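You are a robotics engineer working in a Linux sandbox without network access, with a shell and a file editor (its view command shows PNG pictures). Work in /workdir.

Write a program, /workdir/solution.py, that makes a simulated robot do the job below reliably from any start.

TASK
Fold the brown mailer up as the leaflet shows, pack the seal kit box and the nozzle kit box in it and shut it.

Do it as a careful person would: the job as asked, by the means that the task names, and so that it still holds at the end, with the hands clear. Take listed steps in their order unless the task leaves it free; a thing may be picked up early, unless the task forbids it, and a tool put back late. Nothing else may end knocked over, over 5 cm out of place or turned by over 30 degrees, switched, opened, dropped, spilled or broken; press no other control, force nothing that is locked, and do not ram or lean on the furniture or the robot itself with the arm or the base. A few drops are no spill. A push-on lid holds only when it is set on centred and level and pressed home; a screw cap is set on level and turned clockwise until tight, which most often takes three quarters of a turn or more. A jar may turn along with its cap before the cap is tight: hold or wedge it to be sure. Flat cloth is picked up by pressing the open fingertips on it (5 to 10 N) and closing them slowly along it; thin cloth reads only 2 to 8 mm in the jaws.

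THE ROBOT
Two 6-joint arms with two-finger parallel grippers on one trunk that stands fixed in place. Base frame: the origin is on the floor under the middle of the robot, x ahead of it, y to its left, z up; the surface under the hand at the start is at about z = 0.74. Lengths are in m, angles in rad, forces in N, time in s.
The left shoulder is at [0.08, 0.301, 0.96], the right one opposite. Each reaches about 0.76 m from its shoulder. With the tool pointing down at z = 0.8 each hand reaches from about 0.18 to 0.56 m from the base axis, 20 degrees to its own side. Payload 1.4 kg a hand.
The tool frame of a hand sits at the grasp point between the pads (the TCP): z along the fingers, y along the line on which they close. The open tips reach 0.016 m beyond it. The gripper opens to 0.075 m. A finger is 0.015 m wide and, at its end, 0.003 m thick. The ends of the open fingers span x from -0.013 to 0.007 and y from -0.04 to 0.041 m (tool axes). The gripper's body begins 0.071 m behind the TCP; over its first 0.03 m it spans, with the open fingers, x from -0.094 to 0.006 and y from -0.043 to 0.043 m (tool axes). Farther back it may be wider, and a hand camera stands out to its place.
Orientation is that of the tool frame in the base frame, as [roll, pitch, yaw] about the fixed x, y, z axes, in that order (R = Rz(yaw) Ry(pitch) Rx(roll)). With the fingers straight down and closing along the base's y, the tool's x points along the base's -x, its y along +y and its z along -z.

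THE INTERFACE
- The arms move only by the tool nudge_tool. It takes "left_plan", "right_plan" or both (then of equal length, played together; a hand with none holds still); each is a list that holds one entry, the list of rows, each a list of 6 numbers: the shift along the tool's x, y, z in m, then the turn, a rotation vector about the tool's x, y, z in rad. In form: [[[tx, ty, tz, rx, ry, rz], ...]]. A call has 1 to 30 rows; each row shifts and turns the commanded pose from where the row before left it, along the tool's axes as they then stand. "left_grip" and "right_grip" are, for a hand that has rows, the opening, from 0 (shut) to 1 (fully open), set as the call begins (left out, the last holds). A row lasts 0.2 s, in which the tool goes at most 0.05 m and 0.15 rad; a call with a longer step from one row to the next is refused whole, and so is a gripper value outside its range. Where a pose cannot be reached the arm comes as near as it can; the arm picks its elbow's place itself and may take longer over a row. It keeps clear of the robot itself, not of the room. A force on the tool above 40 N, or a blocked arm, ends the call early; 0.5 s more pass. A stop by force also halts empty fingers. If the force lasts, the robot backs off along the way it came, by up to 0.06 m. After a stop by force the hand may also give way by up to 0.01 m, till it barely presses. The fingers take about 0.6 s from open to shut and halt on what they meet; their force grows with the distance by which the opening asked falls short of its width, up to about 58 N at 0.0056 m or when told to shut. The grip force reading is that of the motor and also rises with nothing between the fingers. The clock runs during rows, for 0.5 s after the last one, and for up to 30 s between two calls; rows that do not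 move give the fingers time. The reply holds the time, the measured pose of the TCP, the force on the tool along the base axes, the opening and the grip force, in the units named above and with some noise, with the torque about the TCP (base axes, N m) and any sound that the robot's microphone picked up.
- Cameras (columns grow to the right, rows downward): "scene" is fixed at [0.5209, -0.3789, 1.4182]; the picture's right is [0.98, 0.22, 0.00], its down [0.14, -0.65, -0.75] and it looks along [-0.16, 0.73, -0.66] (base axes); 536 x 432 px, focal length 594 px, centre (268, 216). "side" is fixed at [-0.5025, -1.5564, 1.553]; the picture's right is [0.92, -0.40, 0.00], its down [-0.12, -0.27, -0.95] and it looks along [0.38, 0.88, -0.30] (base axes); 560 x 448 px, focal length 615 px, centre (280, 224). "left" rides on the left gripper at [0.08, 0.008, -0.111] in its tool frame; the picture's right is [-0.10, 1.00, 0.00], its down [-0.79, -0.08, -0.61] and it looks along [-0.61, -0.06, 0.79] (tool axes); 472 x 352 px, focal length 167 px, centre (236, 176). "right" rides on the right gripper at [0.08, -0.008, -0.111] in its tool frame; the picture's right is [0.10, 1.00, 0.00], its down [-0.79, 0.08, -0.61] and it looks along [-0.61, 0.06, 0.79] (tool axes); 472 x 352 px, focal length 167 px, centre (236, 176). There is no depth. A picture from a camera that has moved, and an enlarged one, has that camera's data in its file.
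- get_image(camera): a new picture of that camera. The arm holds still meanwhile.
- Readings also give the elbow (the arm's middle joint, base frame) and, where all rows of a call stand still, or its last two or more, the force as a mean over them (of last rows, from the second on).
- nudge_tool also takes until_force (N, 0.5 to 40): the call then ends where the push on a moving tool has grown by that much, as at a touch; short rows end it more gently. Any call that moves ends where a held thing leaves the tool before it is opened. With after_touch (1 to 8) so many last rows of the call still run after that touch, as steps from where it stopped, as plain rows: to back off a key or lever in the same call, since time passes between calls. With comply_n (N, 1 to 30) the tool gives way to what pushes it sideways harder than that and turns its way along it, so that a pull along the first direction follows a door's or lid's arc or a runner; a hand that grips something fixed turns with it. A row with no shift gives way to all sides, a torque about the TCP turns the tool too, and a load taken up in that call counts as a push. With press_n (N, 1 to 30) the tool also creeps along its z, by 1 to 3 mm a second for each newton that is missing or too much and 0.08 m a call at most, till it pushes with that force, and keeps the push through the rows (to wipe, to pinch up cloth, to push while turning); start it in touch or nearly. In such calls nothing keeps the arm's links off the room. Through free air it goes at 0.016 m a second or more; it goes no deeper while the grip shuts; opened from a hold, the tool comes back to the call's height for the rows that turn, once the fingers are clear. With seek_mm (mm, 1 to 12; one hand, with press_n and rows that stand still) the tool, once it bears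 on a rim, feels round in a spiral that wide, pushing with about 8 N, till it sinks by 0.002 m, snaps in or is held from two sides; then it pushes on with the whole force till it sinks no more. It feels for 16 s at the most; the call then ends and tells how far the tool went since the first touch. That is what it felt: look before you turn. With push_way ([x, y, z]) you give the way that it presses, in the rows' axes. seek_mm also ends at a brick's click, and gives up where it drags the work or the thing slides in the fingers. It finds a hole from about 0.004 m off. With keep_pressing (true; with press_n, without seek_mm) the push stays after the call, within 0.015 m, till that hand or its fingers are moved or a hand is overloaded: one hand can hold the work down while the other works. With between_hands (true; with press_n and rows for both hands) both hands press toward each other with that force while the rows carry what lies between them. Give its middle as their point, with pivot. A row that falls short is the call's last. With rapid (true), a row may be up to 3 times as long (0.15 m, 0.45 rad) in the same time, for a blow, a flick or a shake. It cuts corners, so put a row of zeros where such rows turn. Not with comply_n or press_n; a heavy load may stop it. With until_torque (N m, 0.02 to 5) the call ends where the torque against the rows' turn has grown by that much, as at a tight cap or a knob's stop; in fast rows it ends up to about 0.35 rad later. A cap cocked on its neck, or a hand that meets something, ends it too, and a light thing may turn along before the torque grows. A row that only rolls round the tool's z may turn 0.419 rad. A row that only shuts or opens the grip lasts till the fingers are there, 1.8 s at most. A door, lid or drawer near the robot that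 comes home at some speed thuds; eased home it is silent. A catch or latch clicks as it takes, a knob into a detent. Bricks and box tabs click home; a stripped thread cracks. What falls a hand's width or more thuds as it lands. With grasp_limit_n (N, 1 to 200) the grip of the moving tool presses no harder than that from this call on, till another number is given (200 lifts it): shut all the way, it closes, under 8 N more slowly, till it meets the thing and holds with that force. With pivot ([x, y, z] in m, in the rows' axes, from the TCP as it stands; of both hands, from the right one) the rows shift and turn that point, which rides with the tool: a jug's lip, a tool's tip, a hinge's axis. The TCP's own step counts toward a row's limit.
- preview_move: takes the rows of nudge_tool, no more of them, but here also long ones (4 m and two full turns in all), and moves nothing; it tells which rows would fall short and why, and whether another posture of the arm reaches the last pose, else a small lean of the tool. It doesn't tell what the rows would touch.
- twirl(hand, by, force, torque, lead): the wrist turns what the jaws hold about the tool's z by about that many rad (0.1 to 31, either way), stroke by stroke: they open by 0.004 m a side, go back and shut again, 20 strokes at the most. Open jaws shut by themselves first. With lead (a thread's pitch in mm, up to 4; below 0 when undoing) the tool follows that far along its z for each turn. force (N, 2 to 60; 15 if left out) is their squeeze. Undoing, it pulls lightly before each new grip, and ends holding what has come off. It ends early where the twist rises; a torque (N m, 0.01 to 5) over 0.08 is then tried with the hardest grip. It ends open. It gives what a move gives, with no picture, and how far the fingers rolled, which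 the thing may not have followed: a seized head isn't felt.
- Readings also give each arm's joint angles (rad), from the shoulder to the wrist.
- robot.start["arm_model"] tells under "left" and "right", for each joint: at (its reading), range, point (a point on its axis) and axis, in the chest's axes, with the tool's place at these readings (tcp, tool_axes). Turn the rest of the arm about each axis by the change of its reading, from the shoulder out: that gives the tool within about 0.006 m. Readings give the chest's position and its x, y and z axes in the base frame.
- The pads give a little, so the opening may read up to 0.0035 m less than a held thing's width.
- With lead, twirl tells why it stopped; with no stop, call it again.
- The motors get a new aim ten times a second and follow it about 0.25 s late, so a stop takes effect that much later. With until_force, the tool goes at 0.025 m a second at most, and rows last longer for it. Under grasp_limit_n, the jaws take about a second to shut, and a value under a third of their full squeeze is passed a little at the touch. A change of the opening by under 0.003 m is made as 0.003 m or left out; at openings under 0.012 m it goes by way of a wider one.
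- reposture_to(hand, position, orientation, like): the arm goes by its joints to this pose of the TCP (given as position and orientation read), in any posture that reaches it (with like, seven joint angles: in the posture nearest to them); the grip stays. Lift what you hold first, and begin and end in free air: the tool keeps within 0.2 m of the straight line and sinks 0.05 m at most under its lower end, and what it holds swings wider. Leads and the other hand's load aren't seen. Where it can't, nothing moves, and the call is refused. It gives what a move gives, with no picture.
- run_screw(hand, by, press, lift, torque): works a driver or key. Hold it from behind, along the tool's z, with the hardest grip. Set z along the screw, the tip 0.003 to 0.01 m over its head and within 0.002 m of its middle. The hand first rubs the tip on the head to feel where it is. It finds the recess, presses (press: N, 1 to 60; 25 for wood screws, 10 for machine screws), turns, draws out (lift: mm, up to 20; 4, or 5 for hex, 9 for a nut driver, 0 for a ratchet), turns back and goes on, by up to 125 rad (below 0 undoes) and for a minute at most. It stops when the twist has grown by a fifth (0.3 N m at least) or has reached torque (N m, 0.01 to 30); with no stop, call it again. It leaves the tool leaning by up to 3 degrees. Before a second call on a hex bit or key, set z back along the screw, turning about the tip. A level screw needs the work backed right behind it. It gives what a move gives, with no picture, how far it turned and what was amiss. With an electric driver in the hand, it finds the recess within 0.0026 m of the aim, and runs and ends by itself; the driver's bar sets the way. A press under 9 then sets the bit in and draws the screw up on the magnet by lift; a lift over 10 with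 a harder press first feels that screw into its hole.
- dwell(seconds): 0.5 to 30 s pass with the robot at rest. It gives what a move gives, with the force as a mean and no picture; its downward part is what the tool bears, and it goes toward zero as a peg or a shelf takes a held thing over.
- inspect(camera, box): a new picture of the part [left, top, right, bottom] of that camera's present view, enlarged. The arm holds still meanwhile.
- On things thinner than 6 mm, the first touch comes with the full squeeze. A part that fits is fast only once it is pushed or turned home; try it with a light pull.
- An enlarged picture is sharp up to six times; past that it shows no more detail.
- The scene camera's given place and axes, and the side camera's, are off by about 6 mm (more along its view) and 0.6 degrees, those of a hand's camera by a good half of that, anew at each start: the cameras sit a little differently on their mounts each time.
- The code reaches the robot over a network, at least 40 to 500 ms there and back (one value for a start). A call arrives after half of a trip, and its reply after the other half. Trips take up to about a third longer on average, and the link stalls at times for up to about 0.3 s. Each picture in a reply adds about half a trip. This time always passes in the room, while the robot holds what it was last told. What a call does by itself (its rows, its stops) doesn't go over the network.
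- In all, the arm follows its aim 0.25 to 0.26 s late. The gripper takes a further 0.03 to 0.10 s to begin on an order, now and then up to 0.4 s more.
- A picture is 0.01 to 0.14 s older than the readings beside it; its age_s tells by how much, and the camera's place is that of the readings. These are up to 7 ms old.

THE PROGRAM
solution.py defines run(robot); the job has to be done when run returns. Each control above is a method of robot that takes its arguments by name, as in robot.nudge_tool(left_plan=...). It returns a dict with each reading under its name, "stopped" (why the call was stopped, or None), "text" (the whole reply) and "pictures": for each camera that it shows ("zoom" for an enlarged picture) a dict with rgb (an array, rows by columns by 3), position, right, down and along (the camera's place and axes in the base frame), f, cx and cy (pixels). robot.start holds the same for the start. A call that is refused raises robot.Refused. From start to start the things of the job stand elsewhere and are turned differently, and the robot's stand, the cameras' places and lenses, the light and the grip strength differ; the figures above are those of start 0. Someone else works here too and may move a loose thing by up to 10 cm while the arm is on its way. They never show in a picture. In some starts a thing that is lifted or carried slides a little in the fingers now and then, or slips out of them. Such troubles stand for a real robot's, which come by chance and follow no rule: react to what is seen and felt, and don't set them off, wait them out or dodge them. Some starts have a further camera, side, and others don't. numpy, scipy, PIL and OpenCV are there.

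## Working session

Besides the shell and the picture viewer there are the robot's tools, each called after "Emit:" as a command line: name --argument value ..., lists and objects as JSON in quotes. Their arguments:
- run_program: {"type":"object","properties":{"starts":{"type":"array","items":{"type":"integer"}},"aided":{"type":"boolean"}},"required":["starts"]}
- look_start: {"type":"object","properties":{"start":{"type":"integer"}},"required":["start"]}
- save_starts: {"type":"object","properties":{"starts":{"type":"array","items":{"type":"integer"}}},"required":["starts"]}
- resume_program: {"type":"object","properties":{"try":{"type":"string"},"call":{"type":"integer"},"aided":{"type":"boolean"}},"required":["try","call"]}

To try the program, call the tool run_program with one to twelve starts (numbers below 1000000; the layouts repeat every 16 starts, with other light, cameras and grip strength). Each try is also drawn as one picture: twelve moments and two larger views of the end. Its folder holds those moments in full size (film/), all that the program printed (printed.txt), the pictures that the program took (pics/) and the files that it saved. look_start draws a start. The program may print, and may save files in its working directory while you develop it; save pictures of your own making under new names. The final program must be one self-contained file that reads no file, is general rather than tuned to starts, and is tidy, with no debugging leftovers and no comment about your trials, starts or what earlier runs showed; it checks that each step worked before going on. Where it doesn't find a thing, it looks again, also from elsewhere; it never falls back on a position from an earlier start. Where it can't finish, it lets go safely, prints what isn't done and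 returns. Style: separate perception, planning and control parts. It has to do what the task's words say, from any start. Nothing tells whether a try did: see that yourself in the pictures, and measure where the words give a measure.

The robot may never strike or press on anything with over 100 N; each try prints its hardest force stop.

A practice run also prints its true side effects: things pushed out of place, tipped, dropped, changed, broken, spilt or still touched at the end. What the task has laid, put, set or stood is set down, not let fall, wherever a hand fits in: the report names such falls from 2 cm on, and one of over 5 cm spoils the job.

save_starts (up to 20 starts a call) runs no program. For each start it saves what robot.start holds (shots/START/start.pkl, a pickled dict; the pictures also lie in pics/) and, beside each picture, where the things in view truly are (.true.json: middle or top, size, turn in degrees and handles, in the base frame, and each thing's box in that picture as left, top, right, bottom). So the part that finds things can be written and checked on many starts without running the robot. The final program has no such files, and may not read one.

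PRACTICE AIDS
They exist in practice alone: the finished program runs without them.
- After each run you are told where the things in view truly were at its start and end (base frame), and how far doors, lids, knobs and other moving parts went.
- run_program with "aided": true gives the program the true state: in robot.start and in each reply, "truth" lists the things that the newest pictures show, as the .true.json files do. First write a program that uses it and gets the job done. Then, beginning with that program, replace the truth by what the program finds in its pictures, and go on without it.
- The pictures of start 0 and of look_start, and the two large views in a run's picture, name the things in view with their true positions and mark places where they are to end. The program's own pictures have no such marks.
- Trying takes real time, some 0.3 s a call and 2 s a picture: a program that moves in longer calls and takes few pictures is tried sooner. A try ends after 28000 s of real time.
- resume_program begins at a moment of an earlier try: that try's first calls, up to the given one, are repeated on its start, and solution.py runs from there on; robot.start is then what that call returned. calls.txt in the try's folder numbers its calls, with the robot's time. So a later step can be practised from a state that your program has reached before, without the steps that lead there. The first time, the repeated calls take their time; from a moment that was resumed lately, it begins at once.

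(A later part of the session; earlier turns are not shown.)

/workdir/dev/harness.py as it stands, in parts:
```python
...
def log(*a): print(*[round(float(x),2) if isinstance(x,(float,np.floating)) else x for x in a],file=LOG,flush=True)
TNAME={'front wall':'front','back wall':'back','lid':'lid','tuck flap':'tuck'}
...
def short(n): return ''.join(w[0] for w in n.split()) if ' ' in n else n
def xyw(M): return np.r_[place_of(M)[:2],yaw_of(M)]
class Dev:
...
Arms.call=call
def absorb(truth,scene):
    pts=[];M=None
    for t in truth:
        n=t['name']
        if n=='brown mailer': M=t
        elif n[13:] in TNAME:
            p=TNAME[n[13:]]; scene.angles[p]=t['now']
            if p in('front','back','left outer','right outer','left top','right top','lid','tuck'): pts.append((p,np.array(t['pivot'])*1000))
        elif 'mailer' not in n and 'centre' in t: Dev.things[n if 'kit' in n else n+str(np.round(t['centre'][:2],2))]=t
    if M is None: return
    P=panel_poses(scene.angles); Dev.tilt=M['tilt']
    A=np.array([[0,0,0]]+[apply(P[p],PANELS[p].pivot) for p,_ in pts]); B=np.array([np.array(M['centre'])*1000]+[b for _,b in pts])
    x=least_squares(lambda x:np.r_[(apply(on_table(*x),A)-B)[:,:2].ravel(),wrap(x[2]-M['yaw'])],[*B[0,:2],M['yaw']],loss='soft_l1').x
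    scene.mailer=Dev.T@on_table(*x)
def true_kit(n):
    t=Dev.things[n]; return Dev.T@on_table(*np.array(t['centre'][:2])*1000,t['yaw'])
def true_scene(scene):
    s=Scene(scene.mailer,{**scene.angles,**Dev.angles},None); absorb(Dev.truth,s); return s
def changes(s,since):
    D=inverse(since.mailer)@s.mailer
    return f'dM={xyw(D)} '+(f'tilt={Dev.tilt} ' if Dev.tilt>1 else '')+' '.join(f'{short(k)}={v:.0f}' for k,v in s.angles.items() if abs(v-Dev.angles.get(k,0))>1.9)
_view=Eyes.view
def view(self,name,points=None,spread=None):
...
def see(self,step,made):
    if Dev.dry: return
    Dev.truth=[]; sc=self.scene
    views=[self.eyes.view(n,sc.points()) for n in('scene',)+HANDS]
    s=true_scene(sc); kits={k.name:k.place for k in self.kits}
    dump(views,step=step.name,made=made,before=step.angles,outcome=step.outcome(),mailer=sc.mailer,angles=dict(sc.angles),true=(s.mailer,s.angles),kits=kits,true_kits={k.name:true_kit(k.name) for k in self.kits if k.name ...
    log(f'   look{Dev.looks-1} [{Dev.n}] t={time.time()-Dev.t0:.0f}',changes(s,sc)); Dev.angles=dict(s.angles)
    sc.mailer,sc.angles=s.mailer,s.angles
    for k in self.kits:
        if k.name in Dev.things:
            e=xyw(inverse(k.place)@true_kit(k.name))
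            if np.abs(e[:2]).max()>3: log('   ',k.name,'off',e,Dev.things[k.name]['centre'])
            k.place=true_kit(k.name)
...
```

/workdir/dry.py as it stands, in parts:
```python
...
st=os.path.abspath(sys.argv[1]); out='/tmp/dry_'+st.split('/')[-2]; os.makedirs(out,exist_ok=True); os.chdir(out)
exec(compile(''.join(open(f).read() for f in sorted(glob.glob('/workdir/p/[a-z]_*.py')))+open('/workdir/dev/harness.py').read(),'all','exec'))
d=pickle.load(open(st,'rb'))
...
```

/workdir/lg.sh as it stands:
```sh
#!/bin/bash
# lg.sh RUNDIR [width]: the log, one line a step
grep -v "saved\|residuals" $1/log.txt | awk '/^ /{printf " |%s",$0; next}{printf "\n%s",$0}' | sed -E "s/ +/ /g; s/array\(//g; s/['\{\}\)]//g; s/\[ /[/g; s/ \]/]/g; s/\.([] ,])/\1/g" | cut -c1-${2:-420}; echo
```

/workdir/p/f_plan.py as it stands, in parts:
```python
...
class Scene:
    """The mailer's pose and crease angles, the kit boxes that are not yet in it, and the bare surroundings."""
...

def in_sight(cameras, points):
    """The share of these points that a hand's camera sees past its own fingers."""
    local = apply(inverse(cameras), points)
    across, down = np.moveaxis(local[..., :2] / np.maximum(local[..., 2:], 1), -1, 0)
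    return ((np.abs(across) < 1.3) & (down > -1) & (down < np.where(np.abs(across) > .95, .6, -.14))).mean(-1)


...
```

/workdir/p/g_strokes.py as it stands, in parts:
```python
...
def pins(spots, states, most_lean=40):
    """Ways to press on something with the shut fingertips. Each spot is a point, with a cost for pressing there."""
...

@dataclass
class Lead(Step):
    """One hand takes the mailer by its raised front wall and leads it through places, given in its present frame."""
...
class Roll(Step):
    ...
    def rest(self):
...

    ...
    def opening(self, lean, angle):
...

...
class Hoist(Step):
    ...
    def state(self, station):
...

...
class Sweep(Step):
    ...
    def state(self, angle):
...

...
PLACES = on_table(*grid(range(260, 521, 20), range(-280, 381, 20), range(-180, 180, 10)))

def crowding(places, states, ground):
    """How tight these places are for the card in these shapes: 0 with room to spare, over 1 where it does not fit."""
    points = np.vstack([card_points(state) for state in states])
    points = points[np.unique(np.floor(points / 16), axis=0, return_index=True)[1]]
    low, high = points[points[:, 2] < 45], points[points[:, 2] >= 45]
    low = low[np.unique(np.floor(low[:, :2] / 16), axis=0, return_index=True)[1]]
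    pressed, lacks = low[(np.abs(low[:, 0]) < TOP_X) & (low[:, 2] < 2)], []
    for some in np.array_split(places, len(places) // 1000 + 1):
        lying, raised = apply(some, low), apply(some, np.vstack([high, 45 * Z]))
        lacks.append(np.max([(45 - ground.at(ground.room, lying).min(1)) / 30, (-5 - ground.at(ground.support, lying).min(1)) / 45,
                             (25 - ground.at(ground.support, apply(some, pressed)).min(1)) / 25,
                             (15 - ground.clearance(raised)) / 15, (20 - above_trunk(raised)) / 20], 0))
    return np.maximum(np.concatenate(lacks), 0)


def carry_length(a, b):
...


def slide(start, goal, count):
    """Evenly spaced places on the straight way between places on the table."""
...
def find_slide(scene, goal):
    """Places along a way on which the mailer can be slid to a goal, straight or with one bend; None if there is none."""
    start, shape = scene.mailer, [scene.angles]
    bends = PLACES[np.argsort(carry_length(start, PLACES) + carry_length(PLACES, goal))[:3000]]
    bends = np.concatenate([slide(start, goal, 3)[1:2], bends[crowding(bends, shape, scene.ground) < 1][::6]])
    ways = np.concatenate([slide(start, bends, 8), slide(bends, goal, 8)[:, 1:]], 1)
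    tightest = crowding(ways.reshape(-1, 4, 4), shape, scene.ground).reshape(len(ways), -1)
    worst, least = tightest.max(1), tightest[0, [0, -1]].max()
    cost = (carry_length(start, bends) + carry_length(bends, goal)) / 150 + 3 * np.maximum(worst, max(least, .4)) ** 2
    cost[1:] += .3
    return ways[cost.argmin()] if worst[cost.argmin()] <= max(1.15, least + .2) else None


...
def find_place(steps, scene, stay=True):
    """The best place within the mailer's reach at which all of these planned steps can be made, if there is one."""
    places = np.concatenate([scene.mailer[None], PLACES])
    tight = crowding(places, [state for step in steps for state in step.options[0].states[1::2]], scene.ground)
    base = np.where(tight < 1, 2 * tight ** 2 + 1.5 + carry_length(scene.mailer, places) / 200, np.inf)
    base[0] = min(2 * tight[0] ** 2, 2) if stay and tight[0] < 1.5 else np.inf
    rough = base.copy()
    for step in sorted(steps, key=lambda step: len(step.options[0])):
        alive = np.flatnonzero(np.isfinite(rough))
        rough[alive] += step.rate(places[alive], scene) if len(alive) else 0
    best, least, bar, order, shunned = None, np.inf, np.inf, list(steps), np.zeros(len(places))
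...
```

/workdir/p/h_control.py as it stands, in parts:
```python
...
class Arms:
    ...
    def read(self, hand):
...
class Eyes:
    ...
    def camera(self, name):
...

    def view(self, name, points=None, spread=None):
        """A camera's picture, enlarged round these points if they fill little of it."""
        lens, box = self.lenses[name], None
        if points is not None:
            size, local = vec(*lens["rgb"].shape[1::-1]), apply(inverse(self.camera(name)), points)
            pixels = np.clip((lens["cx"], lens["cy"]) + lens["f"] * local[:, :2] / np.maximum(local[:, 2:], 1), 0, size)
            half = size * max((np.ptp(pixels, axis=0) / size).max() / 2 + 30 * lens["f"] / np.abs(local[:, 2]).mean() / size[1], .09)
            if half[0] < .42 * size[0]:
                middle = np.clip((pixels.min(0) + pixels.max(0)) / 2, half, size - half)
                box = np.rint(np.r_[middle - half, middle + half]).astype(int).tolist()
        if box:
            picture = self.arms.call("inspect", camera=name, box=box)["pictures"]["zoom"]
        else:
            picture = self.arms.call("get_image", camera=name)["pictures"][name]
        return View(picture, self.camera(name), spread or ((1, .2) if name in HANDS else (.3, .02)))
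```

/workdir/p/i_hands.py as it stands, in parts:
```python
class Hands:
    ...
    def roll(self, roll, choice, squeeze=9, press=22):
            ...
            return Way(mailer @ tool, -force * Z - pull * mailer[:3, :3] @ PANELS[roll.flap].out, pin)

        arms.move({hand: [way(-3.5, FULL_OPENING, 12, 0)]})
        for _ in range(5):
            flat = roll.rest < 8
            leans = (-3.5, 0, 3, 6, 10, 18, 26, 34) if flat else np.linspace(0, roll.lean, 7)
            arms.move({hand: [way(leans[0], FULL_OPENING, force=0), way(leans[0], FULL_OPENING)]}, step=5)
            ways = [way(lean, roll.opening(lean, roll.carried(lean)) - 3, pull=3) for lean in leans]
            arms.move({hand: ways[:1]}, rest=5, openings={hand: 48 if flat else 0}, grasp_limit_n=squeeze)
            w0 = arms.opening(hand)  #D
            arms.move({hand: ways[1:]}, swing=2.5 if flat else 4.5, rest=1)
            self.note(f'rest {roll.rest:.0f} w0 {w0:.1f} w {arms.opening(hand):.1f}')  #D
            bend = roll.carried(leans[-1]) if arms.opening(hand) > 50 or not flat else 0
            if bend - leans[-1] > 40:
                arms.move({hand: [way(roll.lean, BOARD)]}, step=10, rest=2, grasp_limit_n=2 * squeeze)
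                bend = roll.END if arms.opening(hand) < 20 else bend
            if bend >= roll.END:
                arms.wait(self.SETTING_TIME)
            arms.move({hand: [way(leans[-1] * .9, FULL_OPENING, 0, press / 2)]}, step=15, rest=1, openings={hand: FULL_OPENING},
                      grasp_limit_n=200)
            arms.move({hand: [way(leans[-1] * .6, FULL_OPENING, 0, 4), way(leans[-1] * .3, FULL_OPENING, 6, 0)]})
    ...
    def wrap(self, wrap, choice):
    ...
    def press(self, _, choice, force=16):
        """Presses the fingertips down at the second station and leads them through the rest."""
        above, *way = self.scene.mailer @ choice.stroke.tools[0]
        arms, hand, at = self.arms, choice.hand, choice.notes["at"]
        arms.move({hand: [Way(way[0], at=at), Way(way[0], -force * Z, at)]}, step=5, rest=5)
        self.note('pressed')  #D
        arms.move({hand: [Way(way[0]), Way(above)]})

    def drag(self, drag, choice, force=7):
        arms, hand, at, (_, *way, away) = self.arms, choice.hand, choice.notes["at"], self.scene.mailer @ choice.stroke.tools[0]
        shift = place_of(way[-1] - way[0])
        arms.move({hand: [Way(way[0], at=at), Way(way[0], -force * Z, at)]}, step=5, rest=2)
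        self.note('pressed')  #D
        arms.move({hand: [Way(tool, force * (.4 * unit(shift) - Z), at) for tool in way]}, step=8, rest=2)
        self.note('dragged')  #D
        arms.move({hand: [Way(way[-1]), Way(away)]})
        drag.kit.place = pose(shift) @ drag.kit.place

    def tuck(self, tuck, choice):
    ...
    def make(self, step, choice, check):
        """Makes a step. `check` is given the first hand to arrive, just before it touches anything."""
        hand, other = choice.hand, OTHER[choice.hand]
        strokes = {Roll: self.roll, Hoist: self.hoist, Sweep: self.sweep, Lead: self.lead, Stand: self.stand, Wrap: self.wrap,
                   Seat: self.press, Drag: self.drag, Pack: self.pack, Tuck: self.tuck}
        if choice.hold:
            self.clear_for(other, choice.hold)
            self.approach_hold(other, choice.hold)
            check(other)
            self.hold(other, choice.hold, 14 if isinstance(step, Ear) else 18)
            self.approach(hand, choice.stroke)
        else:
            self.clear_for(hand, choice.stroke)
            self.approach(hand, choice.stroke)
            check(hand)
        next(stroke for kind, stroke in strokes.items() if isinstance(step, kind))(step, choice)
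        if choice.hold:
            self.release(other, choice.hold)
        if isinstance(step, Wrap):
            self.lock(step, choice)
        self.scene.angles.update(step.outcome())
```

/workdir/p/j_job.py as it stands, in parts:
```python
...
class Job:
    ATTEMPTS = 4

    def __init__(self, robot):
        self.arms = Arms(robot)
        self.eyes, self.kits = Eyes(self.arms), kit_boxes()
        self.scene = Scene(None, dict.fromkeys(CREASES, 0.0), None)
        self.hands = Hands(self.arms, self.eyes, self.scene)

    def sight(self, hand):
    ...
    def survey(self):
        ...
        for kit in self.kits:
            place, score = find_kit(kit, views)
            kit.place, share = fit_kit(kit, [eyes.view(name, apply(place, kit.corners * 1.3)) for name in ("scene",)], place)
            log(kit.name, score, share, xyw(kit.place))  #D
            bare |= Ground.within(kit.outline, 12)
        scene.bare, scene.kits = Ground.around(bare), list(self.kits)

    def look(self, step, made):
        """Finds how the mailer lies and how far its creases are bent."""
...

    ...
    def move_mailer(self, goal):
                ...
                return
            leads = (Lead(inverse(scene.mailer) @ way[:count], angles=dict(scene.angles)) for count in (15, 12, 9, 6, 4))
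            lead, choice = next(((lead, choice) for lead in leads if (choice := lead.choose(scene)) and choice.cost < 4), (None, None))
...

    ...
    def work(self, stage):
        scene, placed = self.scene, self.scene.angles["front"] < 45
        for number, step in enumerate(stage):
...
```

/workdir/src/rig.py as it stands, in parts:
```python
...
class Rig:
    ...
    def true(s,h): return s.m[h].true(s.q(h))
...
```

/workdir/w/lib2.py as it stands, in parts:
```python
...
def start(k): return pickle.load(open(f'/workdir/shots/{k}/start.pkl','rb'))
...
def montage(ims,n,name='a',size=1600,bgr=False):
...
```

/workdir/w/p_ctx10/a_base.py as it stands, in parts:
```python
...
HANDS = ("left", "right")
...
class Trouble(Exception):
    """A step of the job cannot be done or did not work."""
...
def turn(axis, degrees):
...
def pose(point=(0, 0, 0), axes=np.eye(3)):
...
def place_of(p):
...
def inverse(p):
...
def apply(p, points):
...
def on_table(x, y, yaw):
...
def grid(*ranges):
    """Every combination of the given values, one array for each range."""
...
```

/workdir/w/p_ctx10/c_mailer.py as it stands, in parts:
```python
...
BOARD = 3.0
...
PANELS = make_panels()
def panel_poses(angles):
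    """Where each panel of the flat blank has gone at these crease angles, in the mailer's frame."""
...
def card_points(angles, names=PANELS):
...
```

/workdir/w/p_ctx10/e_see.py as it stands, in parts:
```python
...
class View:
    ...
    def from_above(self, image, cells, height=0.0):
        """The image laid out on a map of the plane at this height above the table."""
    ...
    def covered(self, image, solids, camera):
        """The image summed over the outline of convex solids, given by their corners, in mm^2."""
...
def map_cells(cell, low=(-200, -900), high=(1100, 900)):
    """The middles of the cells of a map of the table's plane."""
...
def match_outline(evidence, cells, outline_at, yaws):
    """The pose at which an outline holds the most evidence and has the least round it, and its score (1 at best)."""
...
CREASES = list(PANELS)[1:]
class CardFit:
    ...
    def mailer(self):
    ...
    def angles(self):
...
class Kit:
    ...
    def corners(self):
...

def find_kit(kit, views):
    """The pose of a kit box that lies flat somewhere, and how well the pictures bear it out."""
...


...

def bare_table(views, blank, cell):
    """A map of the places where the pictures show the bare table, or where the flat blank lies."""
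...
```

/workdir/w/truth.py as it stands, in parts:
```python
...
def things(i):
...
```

```bash
cd /workdir; for k in 17 24 25; do echo == $k; ./lg.sh runs/068_start$k 700 | head -24; done; ls runs/068_start24 | head -50; ls runs/068_start24/pics | head -8
```

```text
== 17
 | sight left False 224 0.72
scene 304 [11.6 0.6]
seal kit box 0.33 0.9 [717.9 74.3 23.5]
nozzle kit box 0.49 0.99 [320.7 -297.2 127.5]
survey took 51.93 sim 74.3
moved [0.2 0.2 -0.1]
frame [6.9 7.5 1.2]
seal kit box error [0.9 1.2] 0.3
nozzle kit box error [-0.5 0.1] -0.7
STEP raising the front flap right 0.0 spot: 40.0, flip: -1.0, pitch: 0.0 | [48] rest 0 w0 68.9 w 47.6 R err[-1 6.8 -8.4] w47.6 
TROUBLE the front flap did not come up | [51] trouble R err[-0.6 -0.7 1.1] w74.5 dM=[-0.7 -0.4 0] front=4 | look0 [57] t=73 dM=[-1.1 -0.4 -0] front=4
STEP raising the front flap right 0.0 spot: 40.0, flip: -1.0, pitch: 0.0 | [62] rest 4 w0 66.9 w 60.8 R err[-0.9 -1.5 -4] w60.8 | [67] rest 16 w0 65.8 w 57.7 R err[-2.3 -2.4 -3.1] w57.7 | [72] rest 34 w0 35.8 w 2.8 R err[-1.4 11.1 -20.3] w2.8 | look1 [81] t=123 dM=[-0.7 2 0.2] front=82 | places 425 274 tried 5 rough 3.18 best 5.47 raising the back wall
MOVE [426.5 -55.7 -162.4] [380 -20 -130]
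STEP moving the mailer left 0.1 x: -28.0, flip: 1.0, pitch: 0.0 | [87] part L err[-4.4 4.2 2.4] w2.8 | [88] part L err[-4.6 3.5 2.1] w2.8 | look2 [97] t=173 dM=[1.2 5 0] 
STEP raising the tuck flap right 0.2 spot: 35.0, flip: 1.0, pitch: 15.0 | [102] rest -0 w0 70.6 w 48.2 R err[-0.1 -3.6 -7.3] w48.2 
TROUBLE the tuck flap did not come up | [105] trouble R err[-0.1 -2 0.3] w75.0 dM=[0 -2.1 -0.2] tuck=10 | look3 [111] t=190 dM=[-0.2 -2.1 -0.2] tuck=10
STEP raising the tuck flap right 0.1 spot: 35.0, flip: 1.0, pitch: 10.0 | [116] rest 10 w0 71.1 w 51.5 R err[2.3 2 -4] w51.5 | [121] rest 33 w0 58.2 w 43.4 R err[-2.6 1.8 -0.7] w43.4 | look4 [130] t=226 dM=[-1.5 -12.9 -0.5] tuck=80
STEP raising the back wall right 1.7 x: 30.0, flip: 1.0, pitch: -15.0, lean: 0.0 | [140] farthest L err[-3.9 -1.1 -3.5] w0.0 R err[-0.2 -3 1.3] w2.2 | look5 [153] t=280 dM=[-13.8 -61.8 -24.8] tuck=-1
STEP raising the back wall right 5.3 x: 30.0, flip: 1.0, pitch: -30.0, lean: 0.0
TROUBLE the tuck flap is not in the right hand | [162] trouble L err[-2.2 -4.6 -4.3] w0.0 R err[-0.8 0.7 1] w0.0 dM=[-12.3 61.5 24.6] back=81 lid=6 | look6 [169] t=306 dM=[22.6 15.5 46.6] 
STEP raising the back wall right 1.2 x: 0.0, flip: 1.0, pitch: -15.0, lean: 12.0
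TROUBLE the tuck flap is not in the right hand | [178] trouble L err[-5.5 -1.7 -5.3] w0.0 R err[-2.2 3.3 4.1] w0.0 dM=[7.2 53.3 -18.8] back=82 lid=6 | look7 [185] t=332 dM=[30.7 -8.6 9.1] lid=6
STEP raising the back wall right 1.6 x: 0.0, flip: 1.0, pitch: -15.0, lean: 0.0
TROUBLE the tuck flap is not in the right hand | [193] trouble L err[-35.7 -23.5 -40.7] w0.0 R err[-1.3 4 1.1] w0.0 dM=[-14 64.1 -27.2] back=81 | look8 [201] t=355 dM=[-70.2 10.8 -53] 
== 24

scene 304 [4.1 0.2]
seal kit box 0.54 0.97 [740.1 31.4 70.5]
nozzle kit box 0.75 0.98 [366.5 -312.7 104.5]
survey took 52.19 sim 73.2
moved [0.3 0 -0.1]
frame [9.9 3.7 0]
seal kit box error [1.1 -1.5] 0.46
nozzle kit box error [-0.6 0.6] -0.54
STEP raising the front flap right 0.1 spot: 60.0, flip: -1.0, pitch: 10.0 | [47] rest 0 w0 68.4 w 61.4 R err[-1 -2.4 -4.7] w61.4 | [52] rest 14 w0 67.6 w 57.4 R err[-0.1 -1.9 -4.7] w57.4 | [57] rest 33 w0 40.4 w 2.4 R err[0.8 12.9 -21.2] w2.4 | look0 [66] t=101 dM=[-1 0.6 0.5] front=83 | places 517 341 tried 4 rough 3.05 best 4.78 raising the back wall
MOVE [423 -56.9 -127.8] [380 -40 -130]
STEP moving the mailer left 0.1 x: -28.0, flip: 1.0, pitch: 0.0 | [72] part L err[-3.1 8.1 3.1] w2.8 | [73] part L err[-1.7 7.1 2.9] w2.8 | look1 [82] t=145 dM=[-2 5.9 0.6] 
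STEP raising the tuck flap right 0.2 spot: 35.0, flip: 1.0, pitch: 10.0 | [87] rest 0 w0 70.4 w 49.6 R err[0.2 -3.3 -7.3] w49.6 
TROUBLE the tuck flap did not come up | [90] trouble R err[-0 0.2 2.8] w74.6 dM=[0.5 -0.6 0.2] tuck=10 | look2 [96] t=164 dM=[0.7 -0.3 0.2] tuck=10
STEP raising the tuck flap right 0.2 spot: 35.0, flip: 1.0, pitch: 10.0 | [101] rest 10 w0 69.4 w 51.2 R err[2.4 3.9 -4.4] w51.2 | [106] rest 33 w0 58.8 w 45.6 R err[-2.9 4.3 -1.9] w45.6 | ! 107 stopped in row 5 (right hand: the held thing left the tool; the commanded pose is now the measured one | look3 [116] t=201 dM=[2 -11.6 0.1] tuck=84
STEP raising the back wall right 1.3 x: 0.0, flip: 1.0, pitch: -15.0, lean: 0.0 | [126] farthest L err[-4.4 -3 -3.1] w0.0 R err[3.7 8 6] w2.0 | look4 [139] t=255 dM=[-12.8 -60.3 -24.1] tuck=0 rbe=-1
STEP raising the back wall right 4.7 x: 30.0, flip: 1.0, pitch: -30.0, lean: 0.0
TROUBLE the tuck flap is not in the right hand | [148] trouble L err[-3.1 -5.2 -3.5] w0.0 R err[7.5 -1.5 -5.6] w0.0 dM=[-11.1 58.8 23.4] back=80 | look5 [156] t=282 dM=[-11.4 59 23.3] 
STEP raising the back wall right 1.3 x: 0.0, flip: 1.0, pitch: -15.0, lean: 0.0
TROUBLE the tuck flap is not in the right hand | [165] trouble L err[-3.6 -4.5 -3.4] w0.0 R err[1.6 -4.1 -9.4] w0.0 dM=[0.2 -0.3 -0] back=80 | look6 [173] t=309 dM=[-12.9 -58.7 -23.3] 
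STEP raising the back wall right 4.7 x: 30.0, flip: 1.0, pitch: -30.0, lean: 0.0
TROUBLE the tuck flap is not in the right hand | [182] trouble L err[-4.1 -3.6 -3.6] w0.0 R err[6.6 -0.7 -5] w0.0 dM=[-11.1 58.8 23.4] back=80 | look7 [190] t=341 dM=[-11.4 59 23.3] 
ABORT raising the back wall did not work
took 341.32
== 25

scene 304 [25 1.3]
seal kit box 0.54 0.96 [575.4 168.6 7]
nozzle kit box 0.7 0.99 [268.3 -312.3 128.5]
survey took 54.64 sim 76.2
moved [0.3 -0.2 -0.1]
frame [8.5 5.3 1]
seal kit box error [0.7 0.8] -0.01
nozzle kit box error [-0.2 1.1] -0.51
STEP raising the front flap right 2.1 spot: 40.0, flip: -1.0, pitch: 35.0 | [47] rest 0 w0 70.5 w 58.3 R err[2.7 -3.2 -2.3] w58.3 | [52] rest 14 w0 67.5 w 57.5 R err[1.2 -1.1 -0.7] w57.5 | [57] rest 33 w0 44.5 w 2.5 R err[1.2 13.2 -17.7] w2.5 | look0 [66] t=103 dM=[0 1.3 0.4] front=83 | places 812 408 tried 6 rough 3.37 best 5.25 raising the back wall
MOVE [399.2 -83.2 -97.5] [340 -20 -120]
STEP moving the mailer left 0.1 x: -28.0, flip: -1.0, pitch: 0.0 | [72] part L err[4 1.5 0.2] w2.5 | [73] part L err[1.4 3.2 0.6] w2.5 | look1 [82] t=150 dM=[-0.2 0.9 -0.2] 
STEP raising the tuck flap right 0.1 spot: 35.0, flip: 1.0, pitch: 10.0 | [87] rest 0 w0 71.7 w 47.5 R err[-0.2 1.1 -3.7] w47.5 
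TROUBLE the tuck flap did not come up | [90] trouble R err[0 -0.3 1.4] w74.7 dM=[-0.6 -10.3 -0.4] tuck=14 | look2 [96] t=168 dM=[-0.5 -10.3 -0.4] 
STEP raising the tuck flap right 0.1 spot: 35.0, flip: 1.0, pitch: 10.0 | [101] rest 0 w0 70.3 w 51.2 R err[0.7 3.8 -2.1] w51.2 | [106] rest 16 w0 60.2 w 47.5 R err[-0.2 1.4 -1.6] w47.5 | [111] rest 36 w0 51.5 w 2.5 R err[1.9 -9.9 -12.1] w2.5 | look3 [120] t=212 dM=[-0.4 -9.5 -0.3] 
STEP raising the tuck flap right 0.0 spot: 35.0, flip: 1.0, pitch: 5.0 | [125] rest 0 w0 68.0 w 48.5 R err[1.9 -9.2 -4.6] w48.5 
TROUBLE the tuck flap did not come up | [128] trouble R err[-0.2 0.8 1.6] w75.0 dM=[0 2.7 0] tuck=84 | look4 [135] t=230 dM=[-0 2.6 0.1] 
STEP raising the tuck flap right 0.1 spot: 35.0, flip: 1.0, pitch: 5.0 | [140] rest 0 w0 66.8 w 46.5 R err[0.8 -8.8 -4.9] w46.5 
TROUBLE the tuck flap did not come up | [143] trouble R err[0.2 0.2 2] w74.5 dM=[-0.1 2.8 -0.1] tuck=84 | look5 [149] t=247 dM=[0.1 3 -0.2] 
ABORT raising the tuck flap did not work
took 246.99

00.st
01.st
02.st
calls.txt
film
film.png
log.txt
look00.pkl
look01.pkl
look02.pkl
look03.pkl
look04.pkl
look05.pkl
look06.pkl
look07.pkl
pics
printed.txt
s000.png
s001.png
s002.png
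s003.png
solution.py
000_left.json
000_left.png
000_right.json
000_right.png
000_scene.json
000_scene.png
000_side.json
000_side.png
```

```bash
cd /workdir; ls runs/068_start24/pics | wc -l;  ls runs/068_start24/pics | tail -30; cat runs/068_start24/pics/000_scene.json; python3 - <<'E'
import pickle,json
s=pickle.load(open('shots/8/start.pkl','rb')); print(s.keys())
for t in json.load(open('shots/8/pics/000_scene.true.json')) if True else []: print(t)
E
```

```text
110
169_zoom.json
169_zoom.png
170_zoom.json
170_zoom.png
171_zoom.json
171_zoom.png
181_zoom.json
181_zoom.png
188_zoom.json
188_zoom.png
189_zoom.json
189_zoom.png
190_zoom.json
190_zoom.png
200_zoom.json
200_zoom.png
206_zoom.json
206_zoom.png
207_zoom.json
207_zoom.png
208_zoom.json
208_zoom.png
218_zoom.json
218_zoom.png
225_zoom.json
225_zoom.png
226_zoom.json
226_zoom.png
227_zoom.json
227_zoom.png
{"position": [0.3492, 0.2662, 1.7638], "right": [-0.9467, -0.322, 0.0], "down": [-0.2959, 0.8701, -0.3941], "along": [0.1269, -0.3731, -0.9191], "f": 593.5, "cx": 268.0, "cy": 216.0, "age_s": 0.032}dict_keys(['stopped', 'text', 'time', 'left_position', 'left_orientation', 'left_contact_force', 'left_moment', 'left_gripper_width', 'left_grasp_force', 'left_joint angles', 'left_elbow', 'right_position', 'right_orientation', 'right_contact_force', 'right_moment', 'right_gripper_width', 'right_grasp_force', 'right_joint angles', 'right_elbow', 'chest position', 'chest axes', 'pictures', 'arm_model'])
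time_s
things
```

View /workdir/runs/068_start24/film.png

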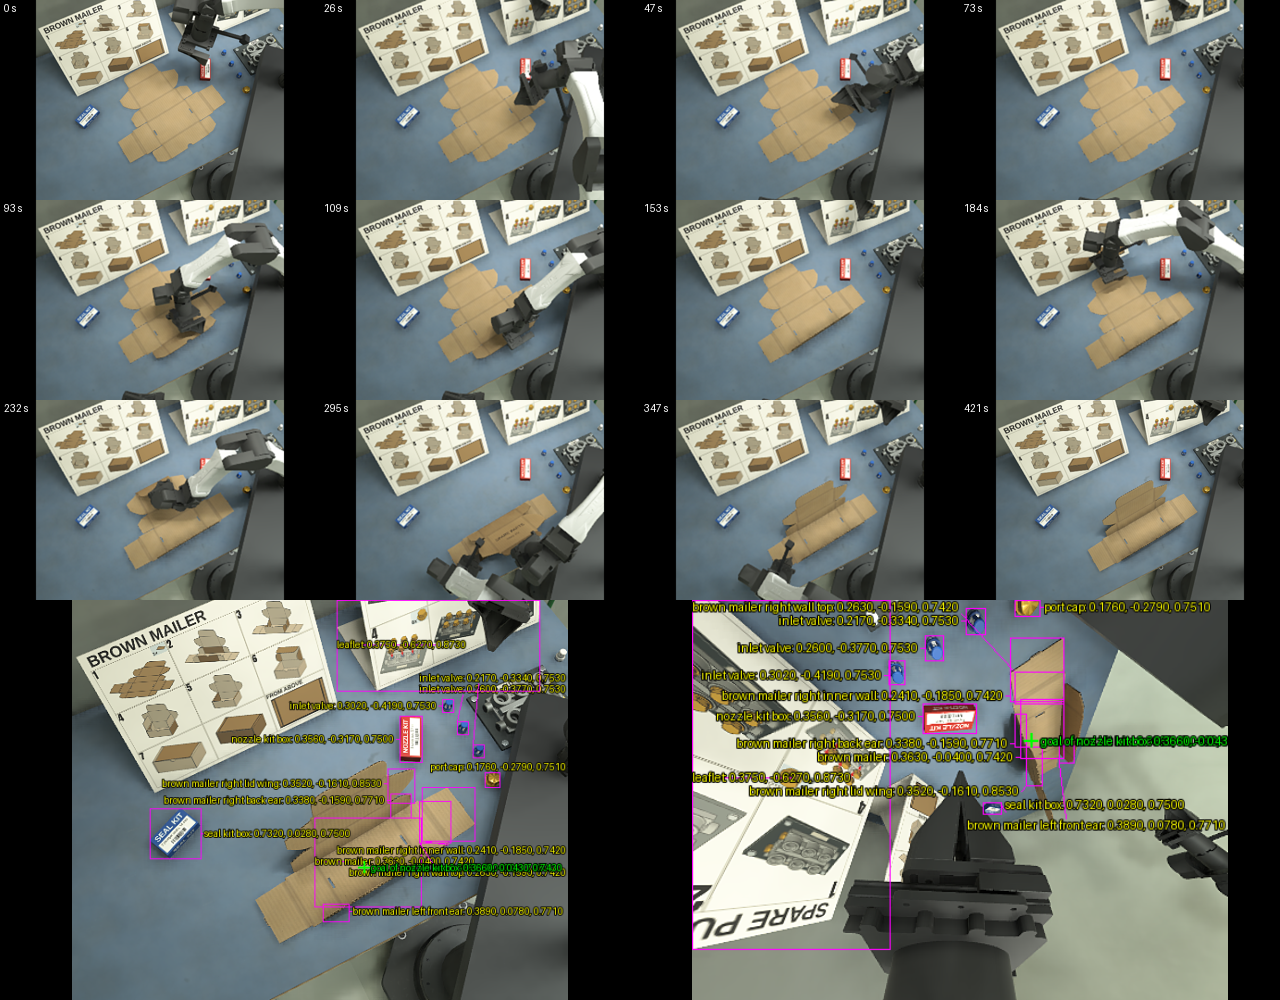

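```bash
cd /workdir; python3 - <<'E'
import pickle,json
for f in ['shots/8/pics/000_scene.true.json','shots/8/pics/000_right.true.json','shots/0/pics/000_scene.true.json']:
    T=json.load(open(f))['things']; print(len(T),[t['name'].replace('brown mailer','') for t in T])
for t in T[:12]:
    if 'mailer' in t['name']: print(t)
E
ls runs/068_start24/pics | grep true | head -3; tail -c 1500 runs/068_start24/printed.txt
```

```text
16 ['', 'seal kit box', ' inside', 'nozzle kit box', ' right wall top', ' right inner wall', ' right outer wall', ' right back ear', ' front wall', ' right front ear', ' left front ear', ' right lid wing', 'port cap', 'inlet valve', 'inlet valve', ' back wall']
16 ['', 'seal kit box', ' inside', 'nozzle kit box', ' right wall top', ' right inner wall', ' right outer wall', ' right back ear', ' front wall', ' right front ear', ' left front ear', ' right lid wing', 'port cap', 'inlet valve', 'inlet valve', ' back wall']
16 ['', 'seal kit box', ' inside', 'nozzle kit box', 'port cap', 'inlet valve', 'port cap', ' left outer wall', ' left wall top', ' left front ear', ' front wall', ' left inner wall', ' left back ear', 'inlet valve', ' right front ear', 'port cap']
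{'name': 'brown mailer', 'centre': [0.406, 0.284, 0.741], 'size': [0.176, 0.103, 0.003], 'yaw': -25.0, 'tilt': 0, 'foot_top_z': [0.74, 0.743], 'box': [230, 212, 356, 297]}
{'name': 'brown mailer inside', 'top': [0.408, 0.288, 0.743], 'size': [0.132, 0.076], 'yaw': -25.0}
{'name': 'brown mailer left outer wall', 'centre': [0.297, 0.334, 0.741], 'moves': 'turns', 'axis': [0.42, 0.91, 0.0], 'pivot': [0.326, 0.321, 0.741], 'now': -0.0, 'shut_open': [90.0, 0.0], 'box': [200, 197, 268, 246]}
{'name': 'brown mailer left wall top', 'centre': [0.266, 0.349, 0.741], 'moves': 'turns', 'axis': [0.42, 0.91, 0.0], 'pivot': [0.269, 0.347, 0.741], 'now': -0.0, 'shut_open': [90.0, 0.0], 'box': [199, 197, 239, 228]}
{'name': 'brown mailer left front ear', 'centre': [0.274, 0.255, 0.741], 'handles': [[0.261, 0.266, 0.741]], 'moves': 'turns', 'axis': [0.42, 0.91, 0.0], 'pivot': [0.294, 0.244, 0.741], 'now': -0.0, 'shut_open': [90.0, 0.0], 'box': [191, 236, 230, 267]}
{'name': 'brown mailer front wall', 'centre': [0.372, 0.209, 0.741], 'moves': 'turns', 'axis': [-0.91, 0.42, 0.0], 'pivot': [0.385, 0.237, 0.741], 'now': 0.0, 'shut_open': [90.0, 0.0], 'box': [205, 246, 318, 323]}
{'name': 'brown mailer left inner wall', 'centre': [0.235, 0.363, 0.741], 'handles': [[0.214, 0.373, 0.741]], 'moves': 'turns', 'axis': [0.42, 0.91, 0.0], 'pivot': [0.263, 0.35, 0.741], 'now': -0.0, 'shut_open': [90.0, 0.0], 'box': [175, 187, 236, 226]}
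raising the tuck flap: the tuck flap did not come up
raising the back wall: the tuck flap is not in the right hand
raising the back wall: the tuck flap is not in the right hand
raising the back wall: the tuck flap is not in the right hand
```

```bash
cd /workdir; ls runs/067_start16/pics | grep png | tr '\n' ' '; cat runs/067_start16/log.txt | cut -c1-200; cat > /tmp/m.py <<'E'
exec(open('/workdir/w/lib2.py').read())
ims=[]
for k in (16,20):
    f=sorted(glob.glob(f'/workdir/runs/067_start{k}/pics/*.png'))
    sel=[x for x in f if 'scene' in x][-1:]+[x for x in f if '000_left' in x]+[x for x in f if 'left' in x or 'zoom' in x][-4:]
    ims+=[cv2.imread(x) for x in sel]
montage(ims,4,bgr=True)
E
python3 /tmp/m.py
```

```text
000_left.png 000_right.png 000_scene.png 000_side.png 001_scene.png 002_left.png 003_right.png 008_zoom.png 011_left.png 013_zoom.png 016_left.png 019_zoom.png 022_zoom.png 024_left.png 027_zoom.png 030_zoom.png 032_zoom.png 035_zoom.png 038_zoom.png 040_zoom.png 043_zoom.png 045_zoom.png 048_zoom.png 049_zoom.png 050_scene.png 051_zoom.png 052_zoom.png residuals [0.8 1.1 2.9 1.  0.6 0.8 1.2 1.4 1.1]
residuals [0.8 0.8 0.7 1.  1.3 1.  0.6 0.7 0.6]
scene 304 [3.2 0.1]
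seal kit box 0.56 0.0 [ 466.2 -526.2   90. ]
nozzle kit box 0.77 0.99 [235.7  27.8  36. ]
survey took 64.31 sim 92.8
moved [-0.1 -0.2  0.1]
frame [-7.2  1.2  0.5]
seal kit box error [-1060.5  -386.4] 7.48
nozzle kit box error [ 1.4 -0.8] 0.48
   saved 00 call 40
took 64.38
```

View /workdir/w/a.png

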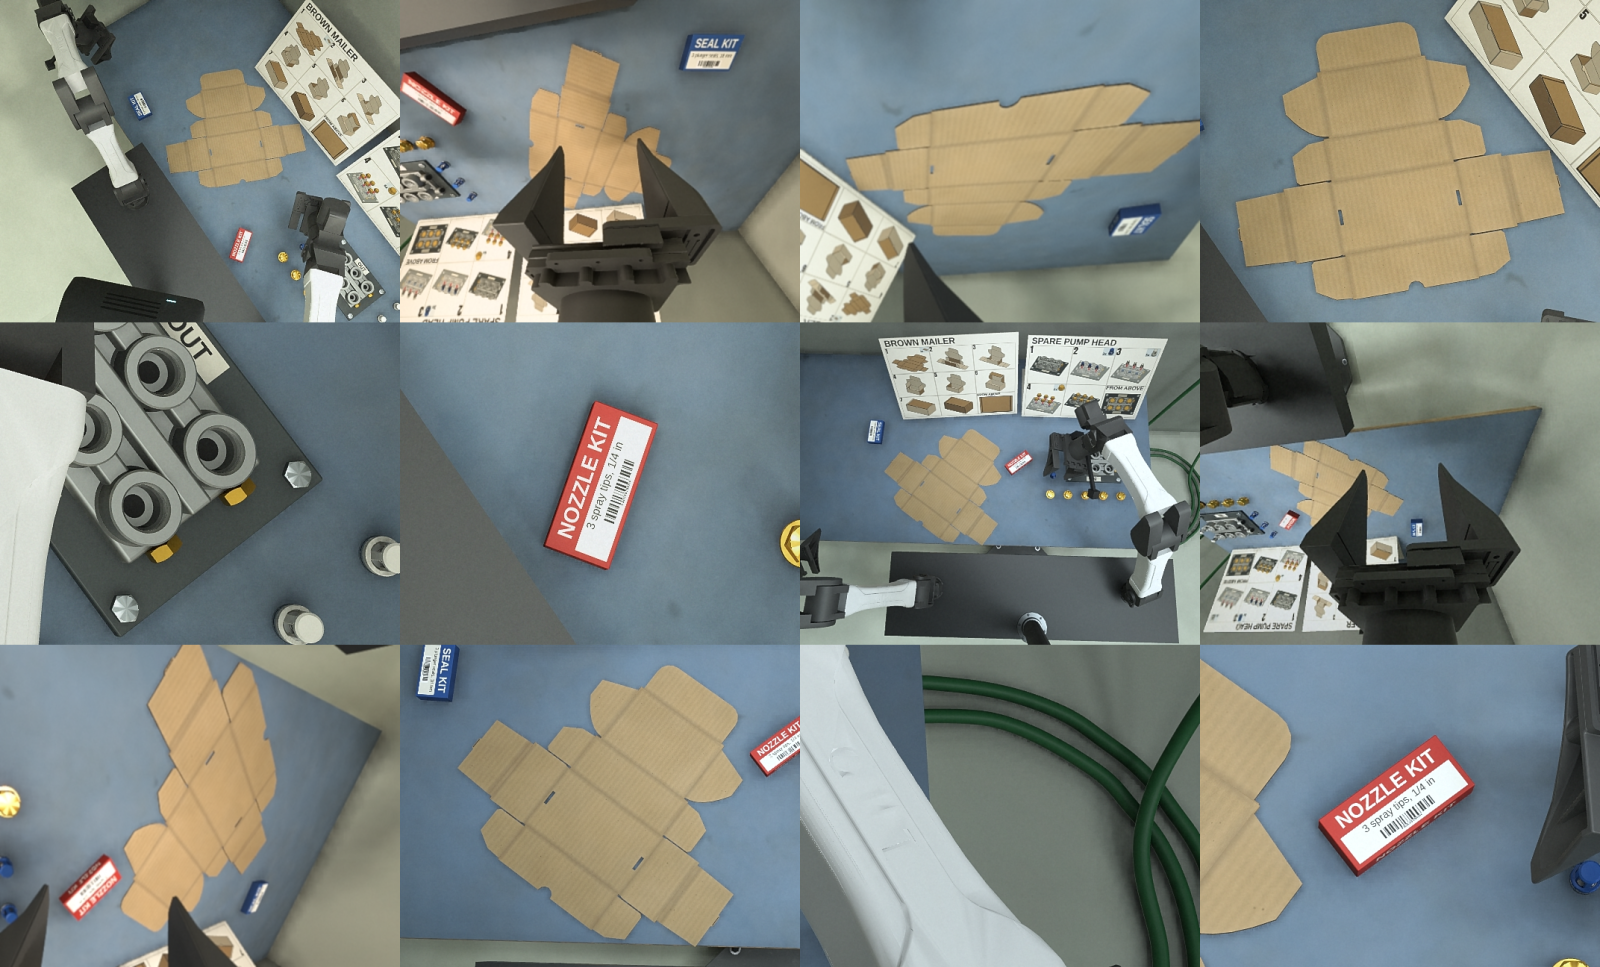

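```bash
cd /workdir; cp -r p w/p_ctx11; cat > /tmp/ed.py <<'E'
import re
def sub(f,a,b,n=1):
    s=open('/workdir/'+f).read(); assert s.count(a)>=1,(f,a); assert n==0 or s.count(a)==n,(f,a,s.count(a)); open('/workdir/'+f,'w').write(s.replace(a,b))
def between(f,a,b,new):
    s=open('/workdir/'+f).read(); i=s.index(a); j=s.index(b,i) if b else len(s); open('/workdir/'+f,'w').write(s[:i]+new+s[j:])
E
cp /tmp/ed.py w/ed.py; cat > /tmp/e1.py <<'E'
exec(open('/workdir/w/ed.py').read())
between('p/e_see.py','def find_kit','def bare_table','''def kit_candidates(kit, views, count=5):
    """Poses at which a kit box may lie flat on the table, the likeliest first."""
    cells, outline = map_cells(2.5), cv2.convexHull(kit.corners[:, :2].astype(np.float32))[:, 0]
    evidence = np.array([view.from_above(kit.evidence(view), cells, kit.size[2]) for view in views])
    evidence = evidence.sum(0) / np.maximum(np.abs(evidence).sum(0), 1)
    for _ in range(count):
        place, score = match_outline(evidence, cells, partial(draw_map, [outline], 2.5, reach=70), range(0, 180, 15))
        if score > .1:
            yield place
        evidence[np.linalg.norm(cells - place_of(place)[:2], axis=-1) < 50] = 0


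def fit_kit(kit, views, place):
    """The pose nearby at which the box's outline best covers its colours, or None if no picture bears it out."""
    def overlap(place, shown):
        return sum(view.covered(image, apply(place, kit.corners)[None], view.camera) for view, image in shown)

    def share(view, image):
        inside, around = (view.covered(np.maximum(image, 0), apply(place, kit.corners * scale)[None], view.camera) for scale in (1, (1.5, 1.9, 1)))
        return (2 * inside - around) / max(view.covered(np.ones_like(image), apply(place, kit.corners)[None], view.camera), 3000)

    shown = [(view, kit.evidence(view)) for view in views]
    for steps in ((8, 4), (2, 1, .5)):
        for step in steps:
            moves = [np.eye(4)] + [move for k in (-2, -1, 1, 2) for move in (pose(k * step * X), pose(k * step * Y), turn(Z, k * step))]
            for _ in range(4):
                place = max((place @ move for move in moves), key=lambda place: overlap(place, shown))
        log('    fit_kit', kit.name, xyw(place), np.array([100 * share(*pair) for pair in shown]))  #D
        shown = [pair for pair in shown if share(*pair) > .6]
    return place if shown else None


''')
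sub('p/j_job.py','''            place, score = find_kit(kit, views)
            kit.place, share = fit_kit(kit, [eyes.view(name, apply(place, kit.corners * 1.3)) for name in ("scene",)], place)
            log(kit.name, score, share, xyw(kit.place))  #D
''','''            self.find(kit, views)
''')
sub('p/j_job.py','''    def look(self, step, made):''','''    def spot(self, kit, place):
        """Looks closely for a kit box near this pose. Tells whether it is there."""
        points = apply(place, kit.corners * 1.4)
        found = fit_kit(kit, [self.eyes.view(name, points) for name in self.eyes.facing(points)], place)
        kit.place = kit.place if found is None else found
        return found is not None

    def find(self, kit, views):
        if not any(self.spot(kit, place) for place in kit_candidates(kit, views)):
            raise Trouble(f"the {kit.name} is not in sight")

    def look(self, step, made):''')
sub('p/h_control.py','''    def view(self, name, points=None, spread=None):''','''    def facing(self, points):
        """The cameras that have most of these points in their picture."""
        local = apply(inverse(self.scene_camera), points)
        lens = self.lenses["scene"]
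        shares = {"scene": (np.abs(local[:, :2] / local[:, 2:]) * lens["f"] < (lens["cx"], lens["cy"])).all(1).mean()}
        shares.update({hand: in_sight(self.camera(hand), points, self.arms.opening(hand)) for hand in HANDS})
        return [name for name, share in shares.items() if share > .5]

    def view(self, name, points=None, spread=None):''')
sub('p/f_plan.py','''def in_sight(cameras, points):''','''def in_sight(cameras, points, opening=0):''')
sub('p/f_plan.py','''    return ((np.abs(across) < 1.3) & (down > -1) & (down < np.where(np.abs(across) > .95, .6, -.14))).mean(-1)''',
'''    lowest = np.select([np.abs(across) > .95, np.abs(across) < opening / 280], [.6, .35], -.14)
    return ((np.abs(across) < 1.3) & (down > -1) & (down < lowest)).mean(-1)''')
# Shove
sub('p/g_strokes.py','''@dataclass
class Rock(Lead):''','''class Shove(Lead):
    """While no wall stands, the fingertips press on the floor panel and slide the blank along without turning it."""

    def strokes(self):
        states = self.states()
        states = states[:1] + states + states[-1:]
        strokes = pins([(x, 35, BOARD, abs(x) / 100) for x in (0, -50, 50)], states)
        strokes.tools = np.array([state["place"] for state in states]) @ strokes.tools
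        strokes.tools[:, [0, -1]] = pose(20 * Z) @ strokes.tools[:, [0, -1]]
        return strokes

    def outcome(self):
        return {}


@dataclass
class Rock(Lead):''')
sub('p/g_strokes.py','''def crowding(places, states, ground):''','''def has_handle(scene):
    return scene.angles["front"] > 45


def open_places(scene):
    """The places to which the mailer may be moved as it is."""
    x, y = grid(*[range(-200, 201, 20)] * 2)
    return PLACES if has_handle(scene) else pose(np.c_[x, y, 0 * x]) @ scene.mailer


def crowding(places, states, ground):''')
sub('p/g_strokes.py','''    start, shape = scene.mailer, [scene.angles]
    bends = PLACES[np.argsort(carry_length(start, PLACES) + carry_length(PLACES, goal))[:3000]]''','''    start, shape, bends = scene.mailer, [scene.angles], open_places(scene)
    bends = bends[np.argsort(carry_length(start, bends) + carry_length(bends, goal))[:3000]]''')
sub('p/g_strokes.py','np.concatenate([scene.mailer[None], PLACES])','np.concatenate([scene.mailer[None], open_places(scene)])')
sub('p/j_job.py','''            leads = (Lead(inverse''','''            leads = ((Lead if has_handle(scene) else Shove)(inverse''')
sub('p/j_job.py','''self.scene, self.scene.angles["front"] < 45''','self.scene, not has_handle(self.scene)')
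sub('p/j_job.py','ATTEMPTS = 4','ATTEMPTS = 6')
sub('p/i_hands.py','''    def drag(self, drag, choice, force=7):
''','''    def slide(self, choice, force=7):
        """Presses the fingertips down at the second station and draws along what they press on. Gives the shift."""
''')
sub('p/i_hands.py','''        drag.kit.place = pose(shift) @ drag.kit.place
''','''        return pose(shift)

    def drag(self, drag, choice):
        drag.kit.place = self.slide(choice) @ drag.kit.place

    def shove(self, _, choice):
        self.scene.mailer = self.slide(choice) @ self.scene.mailer
''')
sub('p/i_hands.py','''        """Presses the fingertips down at the second station and leads them through the rest."""
''','')
sub('p/i_hands.py','Sweep: self.sweep, Lead','Sweep: self.sweep, Shove: self.shove, Lead')
sub('p/i_hands.py','openings={hand: 48 if flat else 0}','openings={hand: roll.length - 15 if flat else 0}')
sub('p/i_hands.py','arms.opening(hand) > 50 or','arms.opening(hand) > roll.length - 12.5 or')
# harness
between('dev/harness.py','def absorb','def true_kit','''def absorb(truth,scene):
    pts={};M=None
    for t in truth:
        n=t['name']
        if n=='brown mailer': M=t
        elif n[13:] in TNAME: p=TNAME[n[13:]]; scene.angles[p]=t['now']; pts[p]=np.array(t['pivot'])*1000
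        elif 'mailer' not in n and 'centre' in t: Dev.things[n if 'kit' in n else n+str(np.round(t['centre'][:2],2))]=t
    Dev.seen=set(pts)
    if M is None: return
    def known(p): return p=='floor' or p in pts and known(PANELS[p].parent)
    pts=[(p,v) for p,v in pts.items() if known(p) and 'ear' not in p and 'wing' not in p]
    P=panel_poses(scene.angles); Dev.tilt=M['tilt']
    A=np.array([[0,0,0]]+[apply(P[p],PANELS[p].pivot) for p,_ in pts]); B=np.array([np.array(M['centre'])*1000]+[b for _,b in pts])
    x=least_squares(lambda x:np.r_[(apply(on_table(*x),A)-B)[:,:2].ravel(),wrap(x[2]-M['yaw'])],[*B[0,:2],M['yaw']],loss='soft_l1').x
    scene.mailer=Dev.T@on_table(*x)
def complete(job,want):
    sc=job.scene; tried=set()
    for _ in range(4):
        s=true_scene(sc); missing=[p for p in want if p not in Dev.seen|tried]
        if not missing: break
        tried.add(missing[0]); job.eyes.view('scene',apply(s.mailer,card_points(s.angles,missing[:1]).mean(0)[None]))
''')
sub('dev/harness.py',"Scene(scene.mailer,{**scene.angles,**Dev.angles},None)","Scene(scene.mailer,dict(scene.angles),None)")
sub('dev/harness.py',"""    s=true_scene(sc); kits""","""    complete(self,[p for p in CREASES[:4]+[p for p in CREASES[4:] if p==getattr(step,'flap',0) or p.startswith(str(getattr(step,'side','x'))) and 'wing' not in p] if p not in('lid','tuck') or sc.angles[p]>3 or sc.angles['back']>5]+(['left wing','right wing'] if 'lid' in step.name else []))
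    s=true_scene(sc); kits""")
sub('dev/harness.py',"true=(s.mailer,s.angles),","true=(s.mailer,s.angles),seen=Dev.seen,")
sub('dev/harness.py',"changes(s,sc)); Dev.angles","changes(s,sc),'unseen',*[short(p) for p in CREASES if p not in Dev.seen and (sc.angles[p]>3)]); Dev.angles")
E
python3 /tmp/e1.py && (./dry.py runs/067_start22/00.st 5 & ./dry.py runs/067_start18/00.st 5; wait)
```

```text
   places 0 0 tried 0 rough inf best inf raising the front flap
ABORT there is no room for it
calls 42 took 0.35

raising the front flap: the front flap did not come up
raising the front flap: the front flap did not come up
raising the front flap: the front flap did not come up
raising the front flap: the front flap did not come up
raising the front flap: the front flap did not come up
raising the front flap: the front flap did not come up
STEP raising the front flap left 0.2 {'spot': -40.0, 'flip': -1.0, 'pitch': 15.0}
TROUBLE the front flap did not come up
STEP raising the front flap left 0.2 {'spot': -40.0, 'flip': -1.0, 'pitch': 15.0}
TROUBLE the front flap did not come up
STEP raising the front flap left 0.2 {'spot': -40.0, 'flip': -1.0, 'pitch': 15.0}
TROUBLE the front flap did not come up
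STEP raising the front flap left 0.2 {'spot': -40.0, 'flip': -1.0, 'pitch': 15.0}
TROUBLE the front flap did not come up
STEP raising the front flap left 0.2 {'spot': -40.0, 'flip': -1.0, 'pitch': 15.0}
TROUBLE the front flap did not come up
STEP raising the front flap left 0.2 {'spot': -40.0, 'flip': -1.0, 'pitch': 15.0}
TROUBLE the front flap did not come up
ABORT raising the front flap did not work
calls 103 took 3.55
```

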